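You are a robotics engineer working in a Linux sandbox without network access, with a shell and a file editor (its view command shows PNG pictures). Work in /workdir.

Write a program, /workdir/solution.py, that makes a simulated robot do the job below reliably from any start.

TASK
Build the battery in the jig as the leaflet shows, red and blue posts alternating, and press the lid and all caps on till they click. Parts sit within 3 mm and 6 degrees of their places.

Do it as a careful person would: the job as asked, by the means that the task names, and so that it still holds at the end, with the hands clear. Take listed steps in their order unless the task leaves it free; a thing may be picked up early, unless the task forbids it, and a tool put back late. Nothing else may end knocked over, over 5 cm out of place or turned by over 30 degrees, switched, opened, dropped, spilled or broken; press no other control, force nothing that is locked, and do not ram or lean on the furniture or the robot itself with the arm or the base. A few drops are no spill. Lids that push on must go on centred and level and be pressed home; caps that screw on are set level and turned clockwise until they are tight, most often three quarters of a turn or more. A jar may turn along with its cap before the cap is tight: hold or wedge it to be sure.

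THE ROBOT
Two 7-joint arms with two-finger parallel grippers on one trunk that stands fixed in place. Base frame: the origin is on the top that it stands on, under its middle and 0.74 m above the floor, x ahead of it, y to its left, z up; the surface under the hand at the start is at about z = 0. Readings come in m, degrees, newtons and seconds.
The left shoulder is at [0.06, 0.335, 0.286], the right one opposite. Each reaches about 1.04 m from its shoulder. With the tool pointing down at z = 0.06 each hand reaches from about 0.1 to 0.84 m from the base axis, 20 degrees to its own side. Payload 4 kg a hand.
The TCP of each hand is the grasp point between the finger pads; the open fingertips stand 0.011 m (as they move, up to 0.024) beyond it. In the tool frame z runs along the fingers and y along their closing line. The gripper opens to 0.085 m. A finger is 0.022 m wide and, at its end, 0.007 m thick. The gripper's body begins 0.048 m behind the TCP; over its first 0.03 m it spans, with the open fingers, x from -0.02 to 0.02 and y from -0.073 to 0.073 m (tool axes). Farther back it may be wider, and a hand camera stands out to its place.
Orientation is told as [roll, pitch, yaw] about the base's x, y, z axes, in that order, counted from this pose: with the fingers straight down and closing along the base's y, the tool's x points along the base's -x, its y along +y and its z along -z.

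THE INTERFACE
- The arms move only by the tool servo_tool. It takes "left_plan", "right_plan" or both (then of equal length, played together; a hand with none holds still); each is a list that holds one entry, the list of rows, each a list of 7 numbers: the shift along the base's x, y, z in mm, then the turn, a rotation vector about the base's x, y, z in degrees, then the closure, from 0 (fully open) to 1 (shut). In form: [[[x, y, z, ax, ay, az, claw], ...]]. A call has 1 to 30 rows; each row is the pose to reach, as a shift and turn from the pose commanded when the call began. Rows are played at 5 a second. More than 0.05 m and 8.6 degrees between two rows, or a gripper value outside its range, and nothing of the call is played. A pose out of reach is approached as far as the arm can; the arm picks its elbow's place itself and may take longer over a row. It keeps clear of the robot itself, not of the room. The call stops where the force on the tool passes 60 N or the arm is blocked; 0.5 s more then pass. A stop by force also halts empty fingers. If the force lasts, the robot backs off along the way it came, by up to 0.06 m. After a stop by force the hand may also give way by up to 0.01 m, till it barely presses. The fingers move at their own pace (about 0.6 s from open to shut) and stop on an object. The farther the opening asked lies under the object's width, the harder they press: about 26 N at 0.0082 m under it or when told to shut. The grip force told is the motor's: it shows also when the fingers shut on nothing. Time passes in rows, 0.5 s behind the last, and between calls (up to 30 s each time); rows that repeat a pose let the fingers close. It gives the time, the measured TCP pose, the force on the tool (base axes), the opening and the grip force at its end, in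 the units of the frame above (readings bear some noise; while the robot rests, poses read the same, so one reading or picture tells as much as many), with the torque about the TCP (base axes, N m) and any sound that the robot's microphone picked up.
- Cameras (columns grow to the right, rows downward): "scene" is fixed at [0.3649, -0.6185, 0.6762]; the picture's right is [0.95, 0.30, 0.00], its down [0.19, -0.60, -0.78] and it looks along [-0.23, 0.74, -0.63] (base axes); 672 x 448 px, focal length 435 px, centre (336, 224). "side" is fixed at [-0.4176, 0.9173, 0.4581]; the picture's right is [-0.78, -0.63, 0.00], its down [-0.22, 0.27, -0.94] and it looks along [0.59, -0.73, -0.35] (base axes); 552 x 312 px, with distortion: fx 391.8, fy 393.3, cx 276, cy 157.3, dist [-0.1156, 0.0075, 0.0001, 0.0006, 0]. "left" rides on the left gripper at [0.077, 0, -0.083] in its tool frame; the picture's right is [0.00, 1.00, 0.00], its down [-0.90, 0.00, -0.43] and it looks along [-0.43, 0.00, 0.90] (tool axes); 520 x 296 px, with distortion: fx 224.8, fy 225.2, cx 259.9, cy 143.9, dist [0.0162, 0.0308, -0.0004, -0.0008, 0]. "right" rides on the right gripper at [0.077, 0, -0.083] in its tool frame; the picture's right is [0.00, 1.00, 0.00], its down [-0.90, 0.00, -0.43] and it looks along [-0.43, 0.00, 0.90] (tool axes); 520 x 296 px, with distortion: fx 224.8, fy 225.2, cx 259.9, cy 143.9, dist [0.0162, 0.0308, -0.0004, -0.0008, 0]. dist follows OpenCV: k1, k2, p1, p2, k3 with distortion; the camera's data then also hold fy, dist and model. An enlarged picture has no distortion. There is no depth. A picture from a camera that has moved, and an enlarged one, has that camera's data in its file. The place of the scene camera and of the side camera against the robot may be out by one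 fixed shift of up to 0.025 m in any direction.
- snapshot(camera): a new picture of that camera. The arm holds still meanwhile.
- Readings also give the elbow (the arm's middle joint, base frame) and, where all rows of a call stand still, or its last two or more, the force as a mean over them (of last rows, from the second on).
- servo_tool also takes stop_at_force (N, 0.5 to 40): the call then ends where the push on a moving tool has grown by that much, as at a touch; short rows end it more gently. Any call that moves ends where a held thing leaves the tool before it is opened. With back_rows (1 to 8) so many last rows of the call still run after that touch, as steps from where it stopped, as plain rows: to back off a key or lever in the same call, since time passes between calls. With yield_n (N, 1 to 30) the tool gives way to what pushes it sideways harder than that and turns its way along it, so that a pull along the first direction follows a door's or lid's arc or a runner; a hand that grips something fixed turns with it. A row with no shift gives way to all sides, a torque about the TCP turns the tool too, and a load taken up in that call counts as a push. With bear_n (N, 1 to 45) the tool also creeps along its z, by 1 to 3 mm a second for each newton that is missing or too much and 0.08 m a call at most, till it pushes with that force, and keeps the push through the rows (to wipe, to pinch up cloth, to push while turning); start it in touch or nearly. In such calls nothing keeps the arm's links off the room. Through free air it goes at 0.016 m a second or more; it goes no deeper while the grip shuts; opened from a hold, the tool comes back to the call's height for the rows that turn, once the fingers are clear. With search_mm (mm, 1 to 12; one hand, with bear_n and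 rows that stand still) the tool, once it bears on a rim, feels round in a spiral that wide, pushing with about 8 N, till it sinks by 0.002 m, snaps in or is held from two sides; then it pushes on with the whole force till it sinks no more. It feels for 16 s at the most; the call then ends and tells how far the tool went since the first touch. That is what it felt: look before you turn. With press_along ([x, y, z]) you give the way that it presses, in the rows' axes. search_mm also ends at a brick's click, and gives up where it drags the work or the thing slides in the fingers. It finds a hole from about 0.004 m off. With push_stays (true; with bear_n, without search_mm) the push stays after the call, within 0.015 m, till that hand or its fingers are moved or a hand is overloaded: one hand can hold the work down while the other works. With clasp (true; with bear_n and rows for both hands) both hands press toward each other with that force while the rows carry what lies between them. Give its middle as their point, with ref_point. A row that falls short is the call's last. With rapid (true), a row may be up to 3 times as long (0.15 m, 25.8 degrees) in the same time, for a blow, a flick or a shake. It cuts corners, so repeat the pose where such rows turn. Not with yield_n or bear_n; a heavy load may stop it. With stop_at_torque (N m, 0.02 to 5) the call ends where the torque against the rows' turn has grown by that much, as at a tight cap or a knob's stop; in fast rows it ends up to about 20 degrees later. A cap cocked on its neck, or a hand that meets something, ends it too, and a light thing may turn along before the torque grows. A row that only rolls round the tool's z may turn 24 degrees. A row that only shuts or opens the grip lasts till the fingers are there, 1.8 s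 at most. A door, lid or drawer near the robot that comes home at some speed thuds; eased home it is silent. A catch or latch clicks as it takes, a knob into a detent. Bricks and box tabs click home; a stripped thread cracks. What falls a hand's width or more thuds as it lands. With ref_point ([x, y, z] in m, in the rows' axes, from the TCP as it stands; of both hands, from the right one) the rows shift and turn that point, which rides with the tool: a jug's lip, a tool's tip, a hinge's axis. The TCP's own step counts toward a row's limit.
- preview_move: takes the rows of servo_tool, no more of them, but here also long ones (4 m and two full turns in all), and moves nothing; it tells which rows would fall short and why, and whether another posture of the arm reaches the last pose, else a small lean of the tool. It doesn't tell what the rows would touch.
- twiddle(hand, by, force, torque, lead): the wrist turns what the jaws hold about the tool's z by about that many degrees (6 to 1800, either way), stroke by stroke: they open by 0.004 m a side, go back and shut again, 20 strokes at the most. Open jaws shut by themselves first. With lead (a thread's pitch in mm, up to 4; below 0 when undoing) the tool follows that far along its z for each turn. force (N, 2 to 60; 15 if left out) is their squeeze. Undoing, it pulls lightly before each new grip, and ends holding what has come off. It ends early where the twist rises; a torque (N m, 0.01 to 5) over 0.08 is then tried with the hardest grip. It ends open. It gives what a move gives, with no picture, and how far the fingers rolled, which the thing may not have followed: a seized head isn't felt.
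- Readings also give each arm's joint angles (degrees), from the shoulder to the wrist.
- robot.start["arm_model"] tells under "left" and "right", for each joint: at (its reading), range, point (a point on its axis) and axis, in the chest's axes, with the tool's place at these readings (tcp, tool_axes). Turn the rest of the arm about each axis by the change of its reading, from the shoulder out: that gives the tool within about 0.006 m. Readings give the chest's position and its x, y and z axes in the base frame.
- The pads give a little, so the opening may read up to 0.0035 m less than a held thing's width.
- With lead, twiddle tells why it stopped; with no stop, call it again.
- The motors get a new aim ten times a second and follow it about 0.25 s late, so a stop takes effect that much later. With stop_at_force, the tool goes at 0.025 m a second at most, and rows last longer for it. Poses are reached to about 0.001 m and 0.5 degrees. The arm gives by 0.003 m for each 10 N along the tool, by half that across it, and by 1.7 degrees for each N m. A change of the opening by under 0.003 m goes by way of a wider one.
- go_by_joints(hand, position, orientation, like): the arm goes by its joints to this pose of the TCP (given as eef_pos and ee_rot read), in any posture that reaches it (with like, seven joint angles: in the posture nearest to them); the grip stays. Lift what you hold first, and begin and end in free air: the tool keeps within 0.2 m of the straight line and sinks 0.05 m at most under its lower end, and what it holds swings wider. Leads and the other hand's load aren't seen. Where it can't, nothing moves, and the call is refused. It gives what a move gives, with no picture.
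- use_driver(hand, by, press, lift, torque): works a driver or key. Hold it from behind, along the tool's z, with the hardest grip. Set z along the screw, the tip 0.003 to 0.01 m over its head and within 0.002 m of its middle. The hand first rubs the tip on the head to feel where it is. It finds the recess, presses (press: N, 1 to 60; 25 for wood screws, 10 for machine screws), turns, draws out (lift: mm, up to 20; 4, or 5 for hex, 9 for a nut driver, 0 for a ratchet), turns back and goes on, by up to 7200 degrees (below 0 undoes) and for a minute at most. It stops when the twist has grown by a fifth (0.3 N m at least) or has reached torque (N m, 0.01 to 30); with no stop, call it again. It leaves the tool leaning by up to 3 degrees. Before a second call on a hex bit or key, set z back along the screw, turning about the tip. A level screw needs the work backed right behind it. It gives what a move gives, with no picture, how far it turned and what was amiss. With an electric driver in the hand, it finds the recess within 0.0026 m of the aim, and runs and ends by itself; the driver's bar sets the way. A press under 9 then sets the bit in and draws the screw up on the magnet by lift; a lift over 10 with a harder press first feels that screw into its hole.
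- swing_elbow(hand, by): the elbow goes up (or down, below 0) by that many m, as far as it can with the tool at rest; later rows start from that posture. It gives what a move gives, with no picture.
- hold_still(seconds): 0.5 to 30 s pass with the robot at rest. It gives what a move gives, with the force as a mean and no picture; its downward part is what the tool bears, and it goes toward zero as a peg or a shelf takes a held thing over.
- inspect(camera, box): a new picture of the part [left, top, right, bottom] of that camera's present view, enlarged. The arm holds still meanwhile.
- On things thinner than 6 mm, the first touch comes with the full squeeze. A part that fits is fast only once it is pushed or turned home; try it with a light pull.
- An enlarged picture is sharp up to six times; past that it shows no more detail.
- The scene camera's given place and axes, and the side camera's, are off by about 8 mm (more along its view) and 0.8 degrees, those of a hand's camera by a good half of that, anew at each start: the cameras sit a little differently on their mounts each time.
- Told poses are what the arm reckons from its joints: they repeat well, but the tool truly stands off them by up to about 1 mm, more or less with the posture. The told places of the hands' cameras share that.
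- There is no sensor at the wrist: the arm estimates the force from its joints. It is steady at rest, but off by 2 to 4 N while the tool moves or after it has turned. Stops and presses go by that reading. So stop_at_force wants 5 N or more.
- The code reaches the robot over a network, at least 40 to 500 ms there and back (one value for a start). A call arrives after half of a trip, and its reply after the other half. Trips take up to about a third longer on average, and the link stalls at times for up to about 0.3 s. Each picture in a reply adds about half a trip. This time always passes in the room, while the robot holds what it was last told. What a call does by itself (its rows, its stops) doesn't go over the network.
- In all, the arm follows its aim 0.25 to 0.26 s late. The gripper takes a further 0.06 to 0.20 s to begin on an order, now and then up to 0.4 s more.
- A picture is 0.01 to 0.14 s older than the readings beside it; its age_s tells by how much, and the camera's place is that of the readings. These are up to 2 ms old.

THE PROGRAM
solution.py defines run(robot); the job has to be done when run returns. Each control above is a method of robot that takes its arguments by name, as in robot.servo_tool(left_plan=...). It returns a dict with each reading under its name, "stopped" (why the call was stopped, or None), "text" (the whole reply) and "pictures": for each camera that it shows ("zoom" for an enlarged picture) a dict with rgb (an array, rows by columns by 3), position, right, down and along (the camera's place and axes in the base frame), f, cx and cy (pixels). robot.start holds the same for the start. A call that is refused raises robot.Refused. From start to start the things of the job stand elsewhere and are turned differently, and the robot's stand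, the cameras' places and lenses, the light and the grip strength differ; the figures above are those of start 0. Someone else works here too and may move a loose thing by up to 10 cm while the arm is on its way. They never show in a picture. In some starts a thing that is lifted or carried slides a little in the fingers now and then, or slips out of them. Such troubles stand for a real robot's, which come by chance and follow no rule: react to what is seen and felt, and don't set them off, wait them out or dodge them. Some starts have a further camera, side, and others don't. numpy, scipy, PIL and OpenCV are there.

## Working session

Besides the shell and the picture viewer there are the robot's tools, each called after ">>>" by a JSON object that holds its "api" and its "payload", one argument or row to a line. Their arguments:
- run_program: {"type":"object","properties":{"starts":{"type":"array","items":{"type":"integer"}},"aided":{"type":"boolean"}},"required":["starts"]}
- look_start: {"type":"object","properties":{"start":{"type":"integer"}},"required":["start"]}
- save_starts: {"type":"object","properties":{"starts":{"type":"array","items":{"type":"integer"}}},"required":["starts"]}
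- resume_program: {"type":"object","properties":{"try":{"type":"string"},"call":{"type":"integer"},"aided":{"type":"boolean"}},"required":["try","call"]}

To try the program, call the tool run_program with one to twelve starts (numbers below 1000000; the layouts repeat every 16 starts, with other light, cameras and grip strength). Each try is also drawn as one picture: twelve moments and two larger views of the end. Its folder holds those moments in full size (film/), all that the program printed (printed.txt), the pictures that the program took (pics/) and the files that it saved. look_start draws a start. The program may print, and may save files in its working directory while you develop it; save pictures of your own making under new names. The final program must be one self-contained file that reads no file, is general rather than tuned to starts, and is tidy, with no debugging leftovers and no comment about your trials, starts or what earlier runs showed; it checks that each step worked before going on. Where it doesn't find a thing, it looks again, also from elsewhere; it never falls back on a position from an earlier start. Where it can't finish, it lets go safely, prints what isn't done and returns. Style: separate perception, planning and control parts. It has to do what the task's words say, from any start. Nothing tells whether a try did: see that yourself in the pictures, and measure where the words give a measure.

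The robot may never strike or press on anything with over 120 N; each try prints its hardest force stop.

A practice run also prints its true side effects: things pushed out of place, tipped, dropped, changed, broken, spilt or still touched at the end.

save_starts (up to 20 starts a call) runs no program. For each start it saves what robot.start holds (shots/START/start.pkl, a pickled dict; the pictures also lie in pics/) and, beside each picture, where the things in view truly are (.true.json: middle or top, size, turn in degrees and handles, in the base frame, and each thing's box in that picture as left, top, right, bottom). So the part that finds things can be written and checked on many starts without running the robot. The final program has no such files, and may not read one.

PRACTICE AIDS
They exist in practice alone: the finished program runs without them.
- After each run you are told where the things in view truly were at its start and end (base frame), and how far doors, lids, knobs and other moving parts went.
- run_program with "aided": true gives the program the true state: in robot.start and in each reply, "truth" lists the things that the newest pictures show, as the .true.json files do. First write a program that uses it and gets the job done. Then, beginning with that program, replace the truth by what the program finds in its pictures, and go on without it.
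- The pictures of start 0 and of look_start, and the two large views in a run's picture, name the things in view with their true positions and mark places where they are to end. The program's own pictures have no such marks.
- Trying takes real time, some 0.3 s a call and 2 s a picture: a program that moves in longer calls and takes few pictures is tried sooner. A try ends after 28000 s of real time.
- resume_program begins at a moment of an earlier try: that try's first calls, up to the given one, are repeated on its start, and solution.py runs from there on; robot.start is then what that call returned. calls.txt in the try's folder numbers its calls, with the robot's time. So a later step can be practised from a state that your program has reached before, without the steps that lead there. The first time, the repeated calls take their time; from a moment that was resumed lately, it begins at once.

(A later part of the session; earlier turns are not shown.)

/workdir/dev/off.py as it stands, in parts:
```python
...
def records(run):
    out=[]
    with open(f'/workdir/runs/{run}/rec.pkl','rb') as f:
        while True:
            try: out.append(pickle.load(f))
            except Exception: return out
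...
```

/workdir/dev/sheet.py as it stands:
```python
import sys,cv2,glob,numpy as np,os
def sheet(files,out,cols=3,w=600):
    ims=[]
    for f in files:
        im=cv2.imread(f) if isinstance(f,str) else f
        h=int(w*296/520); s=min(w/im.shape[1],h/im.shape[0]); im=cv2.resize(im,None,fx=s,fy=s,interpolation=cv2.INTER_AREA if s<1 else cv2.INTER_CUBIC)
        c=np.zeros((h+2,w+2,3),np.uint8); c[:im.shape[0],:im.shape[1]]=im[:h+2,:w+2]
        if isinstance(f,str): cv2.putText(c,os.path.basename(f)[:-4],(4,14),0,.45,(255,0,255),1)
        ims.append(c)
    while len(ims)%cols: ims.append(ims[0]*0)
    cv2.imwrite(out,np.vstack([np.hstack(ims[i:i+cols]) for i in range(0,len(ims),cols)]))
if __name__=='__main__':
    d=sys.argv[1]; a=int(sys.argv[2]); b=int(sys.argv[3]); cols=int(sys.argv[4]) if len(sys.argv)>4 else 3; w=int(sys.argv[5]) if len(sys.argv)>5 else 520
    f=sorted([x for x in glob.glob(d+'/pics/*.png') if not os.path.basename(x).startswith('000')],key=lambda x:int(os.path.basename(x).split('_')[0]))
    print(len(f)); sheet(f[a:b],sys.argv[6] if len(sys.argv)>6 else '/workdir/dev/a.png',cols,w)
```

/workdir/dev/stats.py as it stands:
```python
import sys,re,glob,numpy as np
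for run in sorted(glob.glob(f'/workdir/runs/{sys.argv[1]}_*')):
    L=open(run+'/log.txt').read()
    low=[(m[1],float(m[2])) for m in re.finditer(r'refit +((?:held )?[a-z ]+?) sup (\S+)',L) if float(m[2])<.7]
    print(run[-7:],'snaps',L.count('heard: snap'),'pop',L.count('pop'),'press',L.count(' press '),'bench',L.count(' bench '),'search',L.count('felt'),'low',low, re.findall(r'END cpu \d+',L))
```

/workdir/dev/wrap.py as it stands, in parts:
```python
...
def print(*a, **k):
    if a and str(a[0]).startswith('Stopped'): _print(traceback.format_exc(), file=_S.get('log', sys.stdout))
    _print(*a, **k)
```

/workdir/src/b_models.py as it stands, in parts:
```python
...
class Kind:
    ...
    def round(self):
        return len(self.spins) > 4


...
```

>>> {"api": "run_program", "payload": {
  "starts": [108,112,113,114,115,116,117,118,119,120,121,122]
}}

```text
start 108: the program ran to its end; ended at 980 s after 483 calls; force stops 0; side effects: none; picture: runs/038_start108/film.png
truly, at the start (base frame, m): plate group middle [0.17, 0.21, 0.05], turned -90.0 degrees; plate group middle [0.17, 0.162, 0.05], turned -90.0 degrees; plate group middle [0.17, 0.114, 0.05], turned -90.0 degrees; plate group middle [0.17, 0.066, 0.05], turned -90.0 degrees; plate group middle [0.17, 0.018, 0.05], turned -90.0 degrees; plate group middle [0.17, -0.03, 0.05], turned -90.0 degrees; cell link middle [0.244, -0.375, 0.019], turned 46.0 degrees; cell link middle [0.199, -0.503, 0.005], turned 46.0 degrees; cell link middle [0.168, -0.32, 0.008], turned -171.0 degrees; cell link middle [0.0, -0.573, 0.005], turned 135.0 degrees; cell link middle [0.358, -0.267, 0.005], turned 175.0 degrees; battery lid middle [0.338, -0.509, 0.02], turned -175.0 degrees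; vent cap middle [0.094, -0.22, 0.011], turned 147.0 degrees; vent cap middle [0.039, -0.196, 0.011], turned 107.0 degrees; vent cap middle [0.019, -0.674, 0.011], turned 125.0 degrees; vent cap middle [0.124, -0.73, 0.011], turned -98.0 degrees
truly, at the end (base frame, m): plate group middle [0.202, -0.261, 0.055], turned 90.0 degrees; plate group middle [0.201, -0.212, 0.055], turned 90.0 degrees; plate group middle [0.201, -0.163, 0.055], turned 90.0 degrees; plate group middle [0.202, -0.237, 0.055], turned -90.0 degrees; plate group middle [0.202, -0.188, 0.055], turned -90.0 degrees; plate group middle [0.201, -0.139, 0.055], turned -90.0 degrees; cell link middle [0.224, -0.25, 0.091], turned 89.0 degrees; cell link middle [0.179, -0.176, 0.091], turned -90.0 degrees; cell link middle [0.179, -0.225, 0.091], turned 90.0 degrees; cell link middle [0.223, -0.2, 0.091], turned -90.0 degrees; cell link middle [0.223, -0.152, 0.091], turned -91.0 degrees; battery lid middle [0.201, -0.2, 0.097], turned -90.0 degrees; vent cap middle [0.207, -0.261, 0.118], turned 80.0 degrees; vent cap middle [0.207, -0.163, 0.118], turned 147.0 degrees; vent cap middle [0.207, -0.212, 0.118], turned -149.0 degrees; vent cap middle [0.207, -0.188, 0.118], turned 3.0 degrees
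cell link 4-5: a cell link is not where it was
The battery is built.

start 112: the program ran to its end; ended at 1715 s after 699 calls; force stops 0; side effects: none; picture: runs/038_start112/film.png
truly, at the start (base frame, m): plate group middle [0.17, 0.61, 0.05], turned -90.0 degrees; plate group middle [0.17, 0.562, 0.05], turned -90.0 degrees; plate group middle [0.17, 0.514, 0.05], turned -90.0 degrees; plate group middle [0.17, 0.466, 0.05], turned -90.0 degrees; plate group middle [0.17, 0.418, 0.05], turned -90.0 degrees; plate group middle [0.17, 0.37, 0.05], turned -90.0 degrees; cell link middle [0.304, 0.122, 0.005], turned 37.0 degrees; cell link middle [0.307, -0.021, 0.005], turned -125.0 degrees; cell link middle [0.047, 0.212, 0.005], turned -150.0 degrees; cell link middle [0.05, 0.097, 0.005], turned -166.0 degrees; cell link middle [0.166, 0.032, 0.017], turned 108.0 degrees; battery lid middle [0.314, -0.179, 0.02], turned -76.0 degrees; vent cap middle [0.008, 0.154, 0.011], turned 88.0 degrees; vent cap middle [0.161, -0.302, 0.011], turned 94.0 degrees; vent cap middle [-0.008, -0.127, 0.011], turned 141.0 degrees; vent cap middle [0.366, 0.043, 0.011], turned 80.0 degrees
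truly, at the end (base frame, m): plate group middle [0.2, 0.262, 0.055], turned -90.0 degrees; plate group middle [0.2, 0.212, 0.055], turned -90.0 degrees; plate group middle [0.201, 0.163, 0.055], turned -90.0 degrees; plate group middle [0.2, 0.238, 0.055], turned 90.0 degrees; plate group middle [0.2, 0.189, 0.055], turned 90.0 degrees; plate group middle [0.2, 0.14, 0.055], turned 90.0 degrees; cell link middle [0.223, 0.201, 0.091], turned 90.0 degrees; cell link middle [0.222, 0.249, 0.091], turned -90.0 degrees; cell link middle [0.179, 0.176, 0.091], turned 90.0 degrees; cell link middle [0.223, 0.151, 0.091], turned -90.0 degrees; battery lid middle [0.2, 0.201, 0.097], turned -90.0 degrees; vent cap middle [0.206, 0.237, 0.118], turned 71.0 degrees; vent cap middle [0.207, 0.139, 0.118], turned 35.0 degrees; vent cap middle [0.206, 0.164, 0.118], turned -151.0 degrees; vent cap middle [0.206, 0.188, 0.118], turned 85.0 degrees; blue terminal cover middle [0.171, 0.139, 0.115], turned -65.0 degrees
vent cap of cell 6: a vent cap is not where it was
vent cap of cell 6: a vent cap has been slid out of a corner
vent cap of cell 6: a vent cap has been slid out of a corner
vent cap of cell 6: a vent cap has been slid out of a corner
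vent cap of cell 6: the left arm cannot reach that far
vent cap of cell 6: a vent cap has been slid out of a corner
vent cap of cell 6: a vent cap has been slid out of a corner
vent cap of cell 6: the part does not show in the fingers as it should
The battery is built.

start 113: the program ran to its end; ended at 1223 s after 493 calls; force stops 0; side effects: none; picture: runs/038_start113/film.png
truly, at the start (base frame, m): plate group middle [0.17, 0.41, 0.05], turned -90.0 degrees; plate group middle [0.17, 0.362, 0.05], turned -90.0 degrees; plate group middle [0.17, 0.314, 0.05], turned -90.0 degrees; plate group middle [0.17, 0.266, 0.05], turned -90.0 degrees; plate group middle [0.17, 0.218, 0.05], turned -90.0 degrees; plate group middle [0.17, 0.17, 0.05], turned -90.0 degrees; cell link middle [0.286, -0.135, 0.012], turned -90.0 degrees; cell link middle [0.169, -0.219, 0.005], turned -176.0 degrees; cell link middle [0.479, -0.245, 0.005], turned 63.0 degrees; cell link middle [0.197, -0.311, 0.005], turned 133.0 degrees; cell link middle [0.058, -0.093, 0.005], turned 15.0 degrees; battery lid middle [0.27, -0.335, 0.02], turned -90.0 degrees; vent cap middle [0.163, -0.132, 0.014], turned -86.0 degrees; vent cap middle [0.112, -0.235, 0.011], turned -117.0 degrees; vent cap middle [0.03, -0.463, 0.011], turned 153.0 degrees; vent cap middle [0.197, -0.255, 0.011], turned 175.0 degrees
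truly, at the end (base frame, m): plate group middle [0.2, 0.037, 0.055], turned 90.0 degrees; plate group middle [0.2, -0.012, 0.055], turned 90.0 degrees; plate group middle [0.2, -0.061, 0.055], turned 90.0 degrees; plate group middle [0.2, -0.036, 0.055], turned -90.0 degrees; plate group middle [0.199, 0.012, 0.055], turned -90.0 degrees; plate group middle [0.2, 0.061, 0.055], turned -90.0 degrees; cell link middle [0.223, 0.0, 0.091], turned 91.0 degrees; cell link middle [0.223, 0.049, 0.091], turned 90.0 degrees; cell link middle [0.178, -0.024, 0.091], turned 90.0 degrees; battery lid middle [0.2, 0.0, 0.097], turned -90.0 degrees; vent cap middle [0.206, -0.061, 0.118], turned -72.0 degrees; vent cap middle [0.206, -0.012, 0.118], turned 129.0 degrees; vent cap middle [0.206, -0.037, 0.118], turned -31.0 degrees; vent cap middle [0.206, 0.061, 0.118], turned -173.0 degrees; vent cap middle [0.206, 0.037, 0.118], turned 71.0 degrees; vent cap middle [0.206, 0.012, 0.118], turned -59.0 degrees
cell link 5-6: the fingers met something on their way to the part
The battery is built.

start 114: the program ran to its end; ended at 1327 s after 576 calls; force stops 0; side effects: none; picture: runs/038_start114/film.png
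truly, at the start (base frame, m): plate group middle [0.17, 0.56, 0.05], turned -90.0 degrees; plate group middle [0.17, 0.512, 0.05], turned -90.0 degrees; plate group middle [0.17, 0.464, 0.05], turned -90.0 degrees; plate group middle [0.17, 0.416, 0.05], turned -90.0 degrees; plate group middle [0.17, 0.368, 0.05], turned -90.0 degrees; plate group middle [0.17, 0.32, 0.05], turned -90.0 degrees; cell link middle [0.09, 0.103, 0.005], turned 57.0 degrees; cell link middle [0.008, -0.261, 0.005], turned 2.0 degrees; cell link middle [0.223, 0.03, 0.005], turned 164.0 degrees; cell link middle [0.31, -0.282, 0.005], turned -173.0 degrees; cell link middle [0.058, 0.245, 0.005], turned 164.0 degrees; battery lid middle [0.289, -0.154, 0.02], turned -87.0 degrees; vent cap middle [0.201, -0.13, 0.009], turned -89.0 degrees; vent cap middle [0.128, 0.003, 0.017], turned -15.0 degrees; vent cap middle [0.098, 0.046, 0.011], turned -139.0 degrees; vent cap middle [0.313, 0.115, 0.011], turned 100.0 degrees
truly, at the end (base frame, m): plate group middle [0.199, 0.212, 0.055], turned -90.0 degrees; plate group middle [0.199, 0.163, 0.055], turned -90.0 degrees; plate group middle [0.199, 0.114, 0.055], turned -90.0 degrees; plate group middle [0.199, 0.188, 0.055], turned 90.0 degrees; plate group middle [0.2, 0.139, 0.055], turned 90.0 degrees; plate group middle [0.199, 0.089, 0.055], turned 90.0 degrees; cell link middle [0.222, 0.151, 0.091], turned 90.0 degrees; cell link middle [0.178, 0.128, 0.091], turned 90.0 degrees; cell link middle [0.222, 0.102, 0.091], turned 90.0 degrees; battery lid middle [0.2, 0.151, 0.097], turned -90.0 degrees; vent cap middle [0.206, 0.114, 0.118], turned -101.0 degrees; vent cap middle [0.206, 0.212, 0.118], turned -16.0 degrees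; vent cap middle [0.206, 0.187, 0.118], turned -104.0 degrees; vent cap middle [0.206, 0.089, 0.118], turned 50.0 degrees; vent cap middle [0.206, 0.138, 0.118], turned -28.0 degrees; vent cap middle [0.206, 0.163, 0.118], turned -38.0 degrees
The battery is built.

start 115: the program ran to its end; ended at 1274 s after 525 calls; force stops 0; side effects: none; picture: runs/038_start115/film.png
truly, at the start (base frame, m): plate group middle [0.17, 0.31, 0.05], turned -90.0 degrees; plate group middle [0.17, 0.262, 0.05], turned -90.0 degrees; plate group middle [0.17, 0.214, 0.05], turned -90.0 degrees; plate group middle [0.17, 0.166, 0.05], turned -90.0 degrees; plate group middle [0.17, 0.118, 0.05], turned -90.0 degrees; plate group middle [0.17, 0.07, 0.05], turned -90.0 degrees; cell link middle [0.016, -0.223, 0.005], turned 172.0 degrees; cell link middle [0.154, 0.031, 0.005], turned 1.0 degrees; cell link middle [0.255, -0.581, 0.005], turned -89.0 degrees; cell link middle [0.289, 0.054, 0.005], turned 147.0 degrees; cell link middle [0.101, -0.086, 0.005], turned 72.0 degrees; battery lid middle [0.371, -0.459, 0.02], turned -177.0 degrees; vent cap middle [0.179, -0.304, 0.017], turned -3.0 degrees; vent cap middle [0.086, -0.193, 0.011], turned -81.0 degrees; vent cap middle [0.019, -0.566, 0.011], turned -28.0 degrees; vent cap middle [0.09, -0.152, 0.011], turned -127.0 degrees
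truly, at the end (base frame, m): plate group middle [0.201, -0.162, 0.055], turned 90.0 degrees; plate group middle [0.201, -0.113, 0.055], turned 90.0 degrees; plate group middle [0.2, -0.063, 0.055], turned 90.0 degrees; plate group middle [0.2, -0.138, 0.055], turned -90.0 degrees; plate group middle [0.201, -0.088, 0.055], turned -90.0 degrees; plate group middle [0.201, -0.04, 0.055], turned -90.0 degrees; cell link middle [0.223, -0.151, 0.091], turned -90.0 degrees; cell link middle [0.178, -0.076, 0.091], turned -90.0 degrees; cell link middle [0.222, -0.1, 0.091], turned 91.0 degrees; cell link middle [0.179, -0.126, 0.091], turned 90.0 degrees; battery lid middle [0.2, -0.1, 0.097], turned -90.0 degrees; vent cap middle [0.206, -0.088, 0.118], turned 9.0 degrees; vent cap middle [0.206, -0.064, 0.118], turned 3.0 degrees; vent cap middle [0.206, -0.113, 0.118], turned 127.0 degrees; vent cap middle [0.206, -0.162, 0.118], turned -100.0 degrees; vent cap middle [0.206, -0.137, 0.118], turned -176.0 degrees
cell link 5-6: a cell link has gone
The battery is built.

start 116: the program ran to its end; ended at 1329 s after 531 calls; force stops 0; side effects: none; picture: runs/038_start116/film.png
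truly, at the start (base frame, m): plate group middle [0.17, 0.61, 0.05], turned -90.0 degrees; plate group middle [0.17, 0.562, 0.05], turned -90.0 degrees; plate group middle [0.17, 0.514, 0.05], turned -90.0 degrees; plate group middle [0.17, 0.466, 0.05], turned -90.0 degrees; plate group middle [0.17, 0.418, 0.05], turned -90.0 degrees; plate group middle [0.17, 0.37, 0.05], turned -90.0 degrees; cell link middle [0.306, 0.303, 0.005], turned 109.0 degrees; cell link middle [0.008, 0.177, 0.005], turned 62.0 degrees; cell link middle [0.343, 0.15, 0.005], turned 76.0 degrees; cell link middle [0.289, -0.125, 0.005], turned -169.0 degrees; cell link middle [0.354, -0.006, 0.005], turned -161.0 degrees; battery lid middle [0.395, -0.127, 0.02], turned 93.0 degrees; vent cap middle [0.286, -0.173, 0.011], turned 119.0 degrees; vent cap middle [0.06, 0.213, 0.011], turned 158.0 degrees; vent cap middle [0.342, 0.198, 0.011], turned 157.0 degrees; vent cap middle [-0.014, -0.128, 0.011], turned -42.0 degrees
truly, at the end (base frame, m): plate group middle [0.2, 0.261, 0.055], turned -90.0 degrees; plate group middle [0.2, 0.213, 0.055], turned -90.0 degrees; plate group middle [0.199, 0.163, 0.055], turned -90.0 degrees; plate group middle [0.199, 0.238, 0.055], turned 90.0 degrees; plate group middle [0.2, 0.188, 0.055], turned 90.0 degrees; plate group middle [0.2, 0.139, 0.055], turned 90.0 degrees; cell link middle [0.177, 0.176, 0.091], turned 90.0 degrees; cell link middle [0.222, 0.201, 0.091], turned 90.0 degrees; cell link middle [0.177, 0.225, 0.091], turned 90.0 degrees; cell link middle [0.222, 0.249, 0.091], turned -89.0 degrees; battery lid middle [0.2, 0.201, 0.097], turned -90.0 degrees; vent cap middle [0.206, 0.238, 0.118], turned -173.0 degrees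; vent cap middle [0.206, 0.262, 0.118], turned 167.0 degrees; vent cap middle [0.206, 0.213, 0.118], turned 154.0 degrees; vent cap middle [0.206, 0.189, 0.118], turned 145.0 degrees; vent cap middle [0.206, 0.14, 0.118], turned -37.0 degrees
plate group in cell 1: a plate group is not where it was
plate group in cell 2: the fingers did not close as planned
plate group in cell 2: a plate group is not where it was
vent cap of cell 1: a vent cap is not where it was
The battery is built.

start 117: the program ran to its end; ended at 1191 s after 551 calls; force stops 0; side effects: none; picture: runs/038_start117/film.png
truly, at the start (base frame, m): plate group middle [0.17, 0.31, 0.05], turned -90.0 degrees; plate group middle [0.17, 0.262, 0.05], turned -90.0 degrees; plate group middle [0.17, 0.214, 0.05], turned -90.0 degrees; plate group middle [0.17, 0.166, 0.05], turned -90.0 degrees; plate group middle [0.17, 0.118, 0.05], turned -90.0 degrees; plate group middle [0.17, 0.07, 0.05], turned -90.0 degrees; cell link middle [0.272, -0.439, 0.005], turned 88.0 degrees; cell link middle [0.064, -0.154, 0.005], turned -82.0 degrees; cell link middle [0.037, -0.587, 0.005], turned -106.0 degrees; cell link middle [0.216, -0.47, 0.005], turned -54.0 degrees; cell link middle [0.225, -0.353, 0.005], turned 59.0 degrees; battery lid middle [0.408, -0.42, 0.02], turned 88.0 degrees; vent cap middle [0.072, -0.019, 0.011], turned 26.0 degrees; vent cap middle [0.329, -0.192, 0.011], turned -107.0 degrees; vent cap middle [0.335, -0.148, 0.011], turned -19.0 degrees; vent cap middle [0.389, -0.277, 0.011], turned 56.0 degrees
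truly, at the end (base frame, m): plate group middle [0.2, -0.161, 0.055], turned 90.0 degrees; plate group middle [0.2, -0.112, 0.055], turned 89.0 degrees; plate group middle [0.201, -0.063, 0.055], turned 90.0 degrees; plate group middle [0.2, -0.136, 0.055], turned -90.0 degrees; plate group middle [0.2, -0.087, 0.055], turned -90.0 degrees; plate group middle [0.201, -0.038, 0.055], turned -90.0 degrees; cell link middle [0.222, -0.099, 0.091], turned 89.0 degrees; cell link middle [0.222, -0.148, 0.091], turned 89.0 degrees; cell link middle [0.178, -0.074, 0.091], turned 90.0 degrees; cell link middle [0.222, -0.051, 0.091], turned 90.0 degrees; battery lid middle [0.2, -0.099, 0.097], turned -90.0 degrees; vent cap middle [0.206, -0.16, 0.118], turned 101.0 degrees; vent cap middle [0.206, -0.087, 0.118], turned -119.0 degrees; vent cap middle [0.206, -0.062, 0.118], turned 20.0 degrees; vent cap middle [0.206, -0.038, 0.118], turned 117.0 degrees; vent cap middle [0.206, -0.136, 0.118], turned -137.0 degrees
plate group in cell 3: a plate group has slipped out of the fingers
cell link 3-4: a cell link has gone
vent cap of cell 4: a vent cap has slipped out of the fingers
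The battery is built.

start 118: the program ran to its end; ended at 1061 s after 476 calls; force stops 0; side effects: none; picture: runs/038_start118/film.png
truly, at the start (base frame, m): plate group middle [0.17, 0.21, 0.05], turned -90.0 degrees; plate group middle [0.17, 0.162, 0.05], turned -90.0 degrees; plate group middle [0.17, 0.114, 0.05], turned -90.0 degrees; plate group middle [0.17, 0.066, 0.05], turned -90.0 degrees; plate group middle [0.17, 0.018, 0.05], turned -90.0 degrees; plate group middle [0.17, -0.03, 0.05], turned -90.0 degrees; cell link middle [0.32, -0.31, 0.005], turned 168.0 degrees; cell link middle [0.164, -0.426, 0.005], turned 155.0 degrees; cell link middle [0.074, -0.141, 0.005], turned -59.0 degrees; cell link middle [0.317, -0.199, 0.005], turned -122.0 degrees; cell link middle [0.042, -0.246, 0.005], turned -94.0 degrees; battery lid middle [0.334, -0.56, 0.02], turned -68.0 degrees; vent cap middle [0.026, -0.171, 0.011], turned 165.0 degrees; vent cap middle [0.203, -0.631, 0.011], turned 95.0 degrees; vent cap middle [0.139, -0.684, 0.011], turned -153.0 degrees; vent cap middle [0.028, -0.627, 0.011], turned 14.0 degrees
truly, at the end (base frame, m): plate group middle [0.199, -0.261, 0.055], turned 90.0 degrees; plate group middle [0.2, -0.211, 0.055], turned 90.0 degrees; plate group middle [0.199, -0.163, 0.055], turned 90.0 degrees; plate group middle [0.2, -0.237, 0.055], turned -90.0 degrees; plate group middle [0.201, -0.188, 0.055], turned -91.0 degrees; plate group middle [0.201, -0.138, 0.055], turned -90.0 degrees; cell link middle [0.222, -0.2, 0.091], turned 90.0 degrees; cell link middle [0.178, -0.224, 0.091], turned 90.0 degrees; cell link middle [0.222, -0.152, 0.091], turned -90.0 degrees; cell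 link middle [0.222, -0.249, 0.091], turned -90.0 degrees; cell link middle [0.178, -0.175, 0.091], turned -90.0 degrees; battery lid middle [0.2, -0.2, 0.097], turned -90.0 degrees; vent cap middle [0.206, -0.139, 0.118], turned -167.0 degrees; vent cap middle [0.206, -0.163, 0.118], turned -83.0 degrees; vent cap middle [0.206, -0.237, 0.118], turned 6.0 degrees; vent cap middle [0.206, -0.188, 0.118], turned 94.0 degrees
vent cap of cell 2: a vent cap has gone
The battery is built.

start 119: the program ran to its end; ended at 1319 s after 573 calls; force stops 0; side effects: none; picture: runs/038_start119/film.png
truly, at the start (base frame, m): plate group middle [0.17, 0.21, 0.05], turned -90.0 degrees; plate group middle [0.17, 0.162, 0.05], turned -90.0 degrees; plate group middle [0.17, 0.114, 0.05], turned -90.0 degrees; plate group middle [0.17, 0.066, 0.05], turned -90.0 degrees; plate group middle [0.17, 0.018, 0.05], turned -90.0 degrees; plate group middle [0.17, -0.03, 0.05], turned -90.0 degrees; cell link middle [0.19, -0.576, 0.005], turned 109.0 degrees; cell link middle [0.116, -0.094, 0.01], turned -57.0 degrees; cell link middle [0.315, -0.281, 0.005], turned -79.0 degrees; cell link middle [0.052, -0.183, 0.005], turned -2.0 degrees; cell link middle [0.202, -0.491, 0.005], turned -90.0 degrees; battery lid middle [0.275, -0.522, 0.02], turned -88.0 degrees; vent cap middle [0.088, -0.252, 0.011], turned -155.0 degrees; vent cap middle [0.048, -0.691, 0.011], turned -89.0 degrees; vent cap middle [0.102, -0.416, 0.011], turned -148.0 degrees; vent cap middle [0.436, -0.515, 0.011], turned -85.0 degrees
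truly, at the end (base frame, m): plate group middle [0.2, -0.261, 0.055], turned 90.0 degrees; plate group middle [0.2, -0.212, 0.055], turned 90.0 degrees; plate group middle [0.201, -0.164, 0.055], turned 90.0 degrees; plate group middle [0.2, -0.236, 0.055], turned -90.0 degrees; plate group middle [0.201, -0.188, 0.055], turned -90.0 degrees; plate group middle [0.201, -0.138, 0.055], turned -90.0 degrees; cell link middle [0.178, -0.225, 0.091], turned -90.0 degrees; cell link middle [0.223, -0.25, 0.091], turned -90.0 degrees; cell link middle [0.224, -0.151, 0.091], turned 90.0 degrees; cell link middle [0.18, -0.176, 0.091], turned 89.0 degrees; battery lid middle [0.2, -0.2, 0.097], turned -90.0 degrees; vent cap middle [0.206, -0.212, 0.118], turned 153.0 degrees; vent cap middle [0.206, -0.163, 0.118], turned -23.0 degrees; vent cap middle [0.206, -0.188, 0.118], turned -14.0 degrees; vent cap middle [0.206, -0.261, 0.118], turned -151.0 degrees; vent cap middle [0.206, -0.139, 0.118], turned -161.0 degrees
cell link 1-2: a cell link has slipped out of the fingers
vent cap of cell 2: a vent cap is not where it was
vent cap of cell 6: a vent cap has slipped out of the fingers
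red terminal cap: row 13 steps farther than a row can; nothing moved
red terminal cap: row 12 steps farther than a row can; nothing moved
red terminal cap: row 12 steps farther than a row can; nothing moved
red terminal cap: row 12 steps farther than a row can; nothing moved
red terminal cap: a red terminal cap has been slid out of a corner
blue terminal cap: a blue terminal cap is not where it was
The battery is built.

start 120: the program ran to its end; ended at 1801 s after 685 calls; force stops 0; side effects: none; picture: runs/038_start120/film.png
truly, at the start (base frame, m): plate group middle [0.17, 0.61, 0.05], turned -90.0 degrees; plate group middle [0.17, 0.562, 0.05], turned -90.0 degrees; plate group middle [0.17, 0.514, 0.05], turned -90.0 degrees; plate group middle [0.17, 0.466, 0.05], turned -90.0 degrees; plate group middle [0.17, 0.418, 0.05], turned -90.0 degrees; plate group middle [0.17, 0.37, 0.05], turned -90.0 degrees; cell link middle [0.023, -0.202, 0.005], turned -153.0 degrees; cell link middle [0.307, 0.201, 0.005], turned -87.0 degrees; cell link middle [0.004, -0.148, 0.005], turned -37.0 degrees; cell link middle [0.154, -0.254, 0.008], turned -80.0 degrees; cell link middle [0.353, -0.059, 0.005], turned 155.0 degrees; battery lid middle [0.375, -0.213, 0.02], turned 10.0 degrees; vent cap middle [0.263, 0.033, 0.017], turned -71.0 degrees; vent cap middle [0.057, 0.193, 0.011], turned -100.0 degrees; vent cap middle [0.224, -0.066, 0.011], turned 27.0 degrees; vent cap middle [0.004, 0.115, 0.011], turned 113.0 degrees
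truly, at the end (base frame, m): plate group middle [0.2, 0.261, 0.055], turned -90.0 degrees; plate group middle [0.201, 0.213, 0.055], turned -90.0 degrees; plate group middle [0.2, 0.164, 0.055], turned -90.0 degrees; plate group middle [0.201, 0.139, 0.055], turned 90.0 degrees; plate group middle [0.2, 0.237, 0.055], turned 90.0 degrees; plate group middle [0.2, 0.189, 0.055], turned 90.0 degrees; cell link middle [0.223, 0.201, 0.091], turned 90.0 degrees; cell link middle [0.178, 0.176, 0.091], turned -91.0 degrees; battery lid middle [0.2, 0.201, 0.097], turned -90.0 degrees; vent cap middle [0.206, 0.213, 0.118], turned -52.0 degrees; vent cap middle [0.206, 0.188, 0.118], turned -151.0 degrees; vent cap middle [0.206, 0.164, 0.118], turned 42.0 degrees; vent cap middle [0.206, 0.237, 0.118], turned 93.0 degrees; vent cap middle [0.206, 0.139, 0.118], turned -95.0 degrees; vent cap middle [0.206, 0.262, 0.118], turned -162.0 degrees; red terminal cover middle [0.17, 0.262, 0.115], turned -132.0 degrees
plate group in cell 2: a plate group has slipped out of the fingers
plate group in cell 6: a plate group has been slid out of a corner
cell link 4-5: a cell link has slipped out of the fingers
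The battery is built.

start 121: the program ran to its end; ended at 1038 s after 484 calls; force stops 0; side effects: none; picture: runs/038_start121/film.png
truly, at the start (base frame, m): plate group middle [0.17, 0.31, 0.05], turned -90.0 degrees; plate group middle [0.17, 0.262, 0.05], turned -90.0 degrees; plate group middle [0.17, 0.214, 0.05], turned -90.0 degrees; plate group middle [0.17, 0.166, 0.05], turned -90.0 degrees; plate group middle [0.17, 0.118, 0.05], turned -90.0 degrees; plate group middle [0.17, 0.07, 0.05], turned -90.0 degrees; cell link middle [0.144, -0.225, 0.008], turned 172.0 degrees; cell link middle [0.307, 0.057, 0.005], turned -12.0 degrees; cell link middle [0.042, -0.127, 0.005], turned -58.0 degrees; cell link middle [0.225, -0.232, 0.008], turned 178.0 degrees; cell link middle [0.32, -0.098, 0.005], turned -60.0 degrees; battery lid middle [0.348, -0.52, 0.02], turned 120.0 degrees; vent cap middle [0.281, -0.163, 0.011], turned 149.0 degrees; vent cap middle [0.024, -0.461, 0.011], turned 4.0 degrees; vent cap middle [0.347, -0.232, 0.011], turned 98.0 degrees; vent cap middle [0.139, -0.307, 0.017], turned 99.0 degrees
truly, at the end (base frame, m): plate group middle [0.2, -0.161, 0.055], turned 90.0 degrees; plate group middle [0.2, -0.112, 0.055], turned 90.0 degrees; plate group middle [0.2, -0.063, 0.055], turned 90.0 degrees; cell link middle [0.178, -0.125, 0.091], turned -90.0 degrees; cell link middle [0.222, -0.051, 0.091], turned -90.0 degrees; cell link middle [0.223, -0.1, 0.091], turned -90.0 degrees; cell link middle [0.177, -0.075, 0.091], turned 90.0 degrees; cell link middle [0.222, -0.15, 0.091], turned -90.0 degrees; battery lid middle [0.2, -0.1, 0.097], turned -90.0 degrees; vent cap middle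 [0.206, -0.063, 0.118], turned 127.0 degrees; vent cap middle [0.206, -0.161, 0.118], turned -162.0 degrees; vent cap middle [0.206, -0.039, 0.118], turned 89.0 degrees; vent cap middle [0.206, -0.137, 0.118], turned 23.0 degrees; vent cap middle [0.206, -0.112, 0.118], turned -58.0 degrees; vent cap middle [0.206, -0.088, 0.118], turned 114.0 degrees; red terminal cover middle [0.17, -0.039, 0.115], turned 80.0 degrees
The battery is built.

start 122: the program ran to its end; ended at 1130 s after 502 calls; force stops 0; side effects: none; picture: runs/038_start122/film.png
truly, at the start (base frame, m): plate group middle [0.17, 0.21, 0.05], turned -90.0 degrees; plate group middle [0.17, 0.162, 0.05], turned -90.0 degrees; plate group middle [0.17, 0.114, 0.05], turned -90.0 degrees; plate group middle [0.17, 0.066, 0.05], turned -90.0 degrees; plate group middle [0.17, 0.018, 0.05], turned -90.0 degrees; plate group middle [0.17, -0.03, 0.05], turned -90.0 degrees; cell link middle [0.31, -0.273, 0.005], turned -35.0 degrees; cell link middle [0.178, -0.083, 0.01], turned 83.0 degrees; cell link middle [0.241, -0.483, 0.005], turned -132.0 degrees; cell link middle [0.012, -0.63, 0.005], turned -28.0 degrees; cell link middle [0.014, -0.164, 0.005], turned 144.0 degrees; battery lid middle [0.274, -0.669, 0.02], turned 88.0 degrees; vent cap middle [0.095, -0.196, 0.011], turned 13.0 degrees; vent cap middle [0.232, -0.55, 0.011], turned -139.0 degrees; vent cap middle [0.089, -0.267, 0.011], turned 98.0 degrees; vent cap middle [0.322, -0.324, 0.011], turned -34.0 degrees
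truly, at the end (base frame, m): plate group middle [0.2, -0.261, 0.055], turned 90.0 degrees; plate group middle [0.2, -0.212, 0.055], turned 90.0 degrees; plate group middle [0.199, -0.163, 0.055], turned 90.0 degrees; plate group middle [0.2, -0.236, 0.055], turned -90.0 degrees; plate group middle [0.2, -0.188, 0.055], turned -90.0 degrees; plate group middle [0.2, -0.138, 0.055], turned -90.0 degrees; cell link middle [0.222, -0.151, 0.091], turned -90.0 degrees; cell link middle [0.179, -0.224, 0.091], turned -90.0 degrees; cell link middle [0.178, -0.175, 0.091], turned 90.0 degrees; cell link middle [0.223, -0.2, 0.091], turned 90.0 degrees; battery lid middle [0.2, -0.2, 0.097], turned -90.0 degrees; vent cap middle [0.206, -0.163, 0.118], turned 74.0 degrees; vent cap middle [0.206, -0.212, 0.118], turned -44.0 degrees; vent cap middle [0.206, -0.261, 0.118], turned -4.0 degrees; vent cap middle [0.206, -0.139, 0.118], turned -38.0 degrees; vent cap middle [0.206, -0.188, 0.118], turned 175.0 degrees
plate group in cell 6: a plate group has slipped out of the fingers
plate group in cell 6: the part came down on something
blue terminal cap: the left arm was held up: out of reach
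The battery is built.
```

```bash
cd /workdir && python3 dev/stats.py 038; grep -n -B8 -A6 -m1 REFUSED runs/038_start119/log.txt | cut -c1-230; grep -n -A28 -m1 "REFUSED" runs/038_start119/log.txt | tail -22 | cut -c1-200; python3 - <<'E'
import sys; sys.path.insert(0,'dev')
from off import *
R=records('038_start119')
for n,(name,kw,r) in enumerate(R):
    if 'refused' in r:
        print(n,list(kw)); print(np.round(np.array([v for k,v in kw.items() if 'plan' in k][0][0]),1)); break
E
```

```text
tart108 snaps 9 pop 0 press 0 bench 1 search 0 low [('cell link', 0.62), ('case', 0.0)] ['END cpu 183']
tart112 snaps 9 pop 0 press 0 bench 9 search 0 low [('case', 0.0), ('vent cap', 0.03), ('held vent cap', 0.64)] ['END cpu 394']
tart113 snaps 9 pop 0 press 0 bench 3 search 0 low [('case', 0.0)] ['END cpu 216']
tart114 snaps 9 pop 0 press 0 bench 10 search 0 low [('case', 0.0)] ['END cpu 307']
tart115 snaps 9 pop 0 press 0 bench 4 search 0 low [('case', 0.0)] ['END cpu 249']
tart116 snaps 9 pop 0 press 0 bench 4 search 0 low [('plate group', 0.65), ('plate group', 0.59), ('plate group', 0.68), ('plate group', 0.59), ('case', 0.0), ('vent cap', 0.0), ('lid', 0.68), ('red terminal cap', 0.69)] ['END cpu 294']
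tart117 snaps 9 pop 0 press 0 bench 4 search 0 low [('cell link', 0.69), ('case', 0.0)] ['END cpu 229']
tart118 snaps 10 pop 1 press 0 bench 3 search 0 low [('case', 0.0)] ['END cpu 181']
tart119 snaps 9 pop 0 press 0 bench 3 search 0 low [('case', 0.0), ('vent cap', 0.0), ('blue terminal cap', 0.63)] ['END cpu 245']
tart120 snaps 9 pop 0 press 0 bench 8 search 0 low [('held plate group', 0.69), ('held plate group', 0.67), ('case', 0.0)] ['END cpu 522']
tart121 snaps 9 pop 0 press 0 bench 4 search 0 low [('case', 0.0)] ['END cpu 183']
tart122 snaps 9 pop 0 press 0 bench 3 search 0 low [('case', 0.44), ('case', 0.0)] ['END cpu 230']
480-1062s #470   reply [0.2182, -0.2729, 0.1338] F [-0.5, 0.8, 0.1] w 0.0176 heard: snap | stopped in row 12 (right hand): the force on the tool changed by as much as was asked; the commanded pose now lies on the row's line, as fa
481-1063s #471 set_fingers 26.6 -> 26.4 F [0.0, 0.9, -1.1] 
482-1065s #473   refit  vent cap sup 1.00 [205.3 -262.2 118.5 yaw 135.0 tilt 0.0] moved [ 0.3 -0.5  0.2] [-0. -0. -0.] 
483-1065s #473 advance vent cap of cell 6
484-1065s #473 fill DONE vent cap of cell 6 clicks 7 cpu 20.7
485-1065s #473 advance red terminal cap
486-1065s #473 take left red terminal cap [120.2 -458.7 25.4 yaw 78.1 tilt 0.0] w 19 lean 30 in tool [-7.2  0.  19.4]
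487-1070s #474 go right [289.9 -728.9 349.8 yaw 90.1 tilt 179.9] q [-66  21  -9  73   3  86 148] 
488:1074s #476 REFUSED servo_tool row 13 steps farther than a row can; nothing moved
489-1074s #476 advance red terminal cap
490-1074s #476 take left red terminal cap [120.2 -458.7 25.4 yaw 78.1 tilt 0.0] w 19 lean 30 in tool [-7.2  0.  19.4]
491-1074s #477 REFUSED servo_tool row 12 steps farther than a row can; nothing moved
492-1074s #477 advance red terminal cap
493-1074s #477 take left red terminal cap [120.2 -458.7 25.4 yaw 78.1 tilt 0.0] w 19 lean 30 in tool [-7.2  0.  19.4]
494-1074s #478 REFUSED servo_tool row 12 steps farther than a row can; nothing moved
495-1074s #478 advance red terminal cap
496-1074s #478 take left red terminal cap [120.2 -458.7 25.4 yaw 78.1 tilt 0.0] w 19 lean 30 in tool [-7.2  0.  19.4]
497-1074s #479 REFUSED servo_tool row 12 steps farther than a row can; nothing moved
498-1074s #479 advance red terminal cap
499-1094s #480 go right [126.4 -480.1 106.1 yaw 104.6 tilt 156.1] q [-87  24 -22 133   7  49 164] 
500-1097s #481   reply [0.1209, -0.461, 0.0604] F [0.7, 1.1, 3.8] w 0.0 stopped in row 13 (right hand): the force on the tool changed by as much as was asked; the commanded pose now lies on the row's 
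501-1103s #483 __init__ TROUBLE a red terminal cap has been slid out of a corner 
502-1103s #483 advance red terminal cap
503-1107s #484 go right [103.2 -747.4 250.2 yaw 6.0 tilt 155.1] q [-109   23  -10   95  -21   71  114] 
504-1110s #486 go right [372.8 -610.3 350.2 yaw 48.2 tilt 180.0] q [-59  16 -23  81   6  84  84] 
505-1116s #489   swing_elbow left [-39.0, 21.7, 33.1, 74.2, -11.7, 87.3, 82.3]
506-1116s #489 go left [290.2 729.1 350.2 yaw -11.6 tilt 179.9] q [-39  22  33  74 -12  87  82] 
507-1121s #491   swing_elbow right [-10.6, 17.9, -34.2, 80.6, 9.7, 84.6, 80.5]
508-1121s #491 go right [466.8 -228.6 349.2 yaw 103.7 tilt 179.7] q [-11  18 -34  81  10  85  80] 
509-1126s #493 go right [370.5 -407.2 160.4 yaw 76.2 tilt 179.7] q [-31  15 -20 121   8  45  82] 
510-1128s #495 go right [238.7 -595.7 160.1 yaw 33.9 tilt 179.9] q [-58  14  -2 122   1  44  89] 
511-1132s #497 go right [135.6 -536.6 160.6 yaw 79.9 tilt 154.8] q [-90  20 -11 121  -6  63 162] 
512-1132s #498 find_small red [ 177. -419.   12.] views [494, 496, 498] red terminal cap [176.2 -419.1 9.3 yaw 77.8 tilt 89.5] 1.00 cpu 1.5
513-1132s #498 add red terminal cap [176.2 -419.1 9.5 yaw 158.5 tilt 90.0] 
514-1132s #498 take right red terminal cap [176.2 -419.1 9.5 yaw 158.5 tilt 90.0] w 19 lean 21 in tool [-1.4  0.  23.6]
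515-1145s #499 go right [188.4 -442.8 76.9 yaw -17.6 tilt 158.9] q [-47  26   5 137 -11  39  43] 
516-1145s #500   refit  red terminal cap sup 1.00 [177.4 -418.5 9.7 yaw 158.4 tilt 89.9] moved [1.2 0.6 0.1] [ 0.  -0.1  0.1] 
476 ['left_plan']
[[   3.5  -23.9   -6.1   -1.     0.2   -1.3    0.6]
 [   6.7  -67.1  -17.9   -3.     0.5   -4.     0.6]
 [   6.3 -104.6  -28.9   -4.6    0.9   -6.2    0.6]
 [   2.1 -148.4  -42.7   -6.5    1.4   -8.6    0.6]
 [  -4.7 -185.9  -55.3   -8.2    1.9  -10.7    0.6]
 [ -16.2 -229.   -71.   -10.     2.6  -13.     0.6]
 [ -29.2 -265.3  -85.2  -11.5    3.3  -14.9    0.6]
 [ -48.  -306.5 -102.6  -13.2    4.1  -17.1    0.6]
 [ -67.  -340.5 -118.2  -14.7    4.9  -18.9    0.6]
 [ -88.7 -373.  -134.5  -16.1    5.7  -20.6    0.6]
 [-112.8 -404.  -151.4  -17.4    6.6  -22.2    0.6]
 [-139.3 -433.  -168.9  -18.7    7.6  -23.8    0.6]
 [-173.  -464.4 -190.   -20.1    8.7  -25.6    0.6]
 [-204.  -488.8 -208.7  -21.3    9.8  -27.     0.6]
 [-236.8 -510.8 -227.8  -22.4   10.8  -28.4    0.6]
 [-271.2 -530.3 -247.4  -23.4   11.9  -29.7    0.6]
 [-283.  -536.2 -254.   -23.7   12.3  -30.1    0.6]
 [-283.  -536.2 -254.   -23.7   12.3  -30.1    0.6]]
```

```bash
cd /workdir && grep -n -B14 -A8 "TROUBLE the" runs/038_start122/log.txt | cut -c1-290
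```

```text
193-386s #202 find_marked plate group [0.89] cpu 1.6
194-386s #202 add plate group [169.0 212.6 5.3 yaw 0.3 tilt 0.0] 
195-386s #202 take left plate group [169.0 212.6 5.3 yaw 0.3 tilt 0.0] w 53 lean 30 in tool [-47.8   0.   85.6]
196-400s #205   swing_elbow left [77.1, 20.6, 10.1, 127.0, 8.4, 60.7, -163.2]
197-400s #205 go left [169.4 186.0 145.9 yaw 90.4 tilt 150.2] q [  77   21   10  127    8   61 -163] 
198-400s #206   refit  plate group sup 0.81 [168.8 210.9 5.1 yaw 0.2 tilt 0.0] moved [-0.3 -1.7 -0.2] [-0.   0.   0.2] 
199-405s #208 set_fingers 0.0 -> 52.1 F [-0.3, -1.4, 1.1] 
200-410s #209 advance plate group in cell 6
201-410s #209 put left seat [199.3 -261.2 11.8 yaw 180.0 tilt 0.0] lean 30
202-419s #211 go left [198.6 -259.1 205.9 yaw -90.3 tilt 149.8] q [ 53  32 -29  96  15  26   4] cpu 1.0
203-419s #212   refit held plate group sup 0.74 [198.4 -260.1 106.9 yaw -180.0 tilt 0.1] moved [-0.6  0.9 -0.6] [ 0.1 -0.1 -0.3] 
204-419s #213   refit  case sup 0.44 NONE moved [0. 0. 0.] [-0.  0. -0.] 
205-430s #215   reply [0.2003, -0.2599, 0.1808] F [0.5, -0.7, -1.1] w 0.0521 stopped in row 3 (left hand): the force on the tool changed by as much as was asked; the commanded pose now lies on the row's line, as far along as the tool got
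206-447s #216   reply [0.1984, -0.2616, 0.1807] F [-3.1, -2.3, 5.7] w 0.0521 the left tool went since the first touch: [-0.0016, -0.0001, -0.0004]
207:447s #216 __init__ TROUBLE the part came down on something 
208-448s #217 advance plate group in cell 6
209-448s #217 put left bench [300.0 -18.1 4.0 yaw 135.0 tilt 0.0] lean 30
210-464s #219   swing_elbow left [30.6, 25.7, -4.8, 103.5, -31.8, 60.9, 118.6]
211-464s #219 go left [301.0 -17.9 199.2 yaw -135.5 tilt 150.0] q [ 31  26  -5 104 -32  61 119] cpu 0.6
212-464s #220   refit held plate group sup 0.73 [294.7 -23.5 102.5 yaw 135.1 tilt 6.0] moved [-6.1 -6.1  2.5] [ 0.4  6.3 -0.1] 
213-480s #222   reply [0.2997, -0.0197, 0.0975] F [2.3, 1.3, -5.2] w 0.0521 stopped in row 17 (left hand): the force on the tool changed by as much as was asked; the commanded pose now lies on the row's line, as far along as the tool got
214-480s #222 lower off [ 0.5  0.1 -3.6] 
215-481s #223 set_fingers 61.1 -> 61.2 F [2.0, 0.6, -2.8] 
--
487-1066s #476 advance red terminal cap
488-1066s #476 fill DONE red terminal cap clicks 8 cpu 3.9
489-1066s #476 advance blue terminal cap
490-1066s #476 take left blue terminal cap [301.2 -431.9 8.5 yaw 89.5 tilt 0.0] w 19 lean 15 in tool [ 0.4  0.  19.2]
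491-1071s #477 go right [290.8 -728.5 350.2 yaw 89.8 tilt 179.9] q [-59  20   2  74  -1  86 151] 
492-1077s #479   swing_elbow left [-13.1, 19.3, -34.8, 77.8, -169.0, -83.9, 42.7]
493-1083s #481   swing_elbow left [35.1, 40.6, -26.8, 52.3, -161.5, -80.6, 118.4]
494-1088s #483   swing_elbow left [64.4, 72.4, -35.3, 31.2, -144.3, -67.0, 173.0]
495-1088s #483 go left [296.8 -413.7 75.3 yaw -75.6 tilt 165.2] q [  64   72  -35   31 -144  -67  173] cpu 0.9
496-1088s #484   refit  blue terminal cap sup 0.95 [300.8 -429.6 8.7 yaw 89.5 tilt 0.1] moved [-0.4  2.3  0.2] [-0. -0. -0.] 
497-1093s #486 set_fingers 0.0 -> 18.6 F [-0.2, -0.6, -0.5] 
498-1095s #487 advance blue terminal cap
499-1095s #487 put left seat [170.2 -260.7 114.2 yaw -15.1 tilt 0.0] lean 15
500-1101s #488   reply [0.3193, -0.2107, 0.159] F [-1.3, 0.9, 1.4] w 0.0186 left hand out of reach, approached as far as the arm can: row 9 (row 9: joint 7 at its end (1 is at the shoulder); short by 0.019 m and 4.0 degrees)
501:1101s #488 __init__ TROUBLE the left arm was held up: out of reach 
502-1102s #489   swing_elbow left [33.4, 79.6, -104.8, 76.3, -90.1, -99.8, 175.6]
503-1103s #490   reply [0.3191, -0.2107, 0.1587] F [-1.5, 0.5, 1.9] w 0.0186 left hand out of reach, approached as far as the arm can: row 1 (row 1: joint 7 at its end (1 is at the shoulder); short by 0.008 m and 4.0 degrees)
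504:1103s #490 __init__ TROUBLE the left arm was held up: out of reach 
505-1103s #490 advance blue terminal cap
506-1103s #490 put left seat [170.2 -260.7 114.2 yaw 104.9 tilt 0.0] lean 15
507-1111s #492   swing_elbow left [78.7, 36.5, -6.2, 84.2, -167.1, -46.1, 149.0]
508-1111s #492 go left [167.2 -255.0 167.0 yaw -60.1 tilt 164.9] q [  79   36   -6   84 -167  -46  149] cpu 0.7
509-1111s #493   refit held blue terminal cap sup 0.88 [170.4 -259.9 149.5 yaw 105.0 tilt 0.2] moved [-0.2  0.4  0.1] [-0.3 -0.  -0.1] 
510-1111s #494   refit  lid sup 0.97 [199.8 -198.2 76.6 yaw -0.1 tilt 0.0] moved [-0.5  1.1 -0.3] [ 0.  0. -0.] 
511-1116s #496   reply [0.1666, -0.2552, 0.1332] F [-1.7, 1.2, -1.4] w 0.0186 stopped in row 10 (left hand): the force on the tool changed by as much as was asked; the commanded pose now lies on the row's line, as far along as the tool got
512-1116s #496 lower off [ 0.1 -0.4  1.9] 
```

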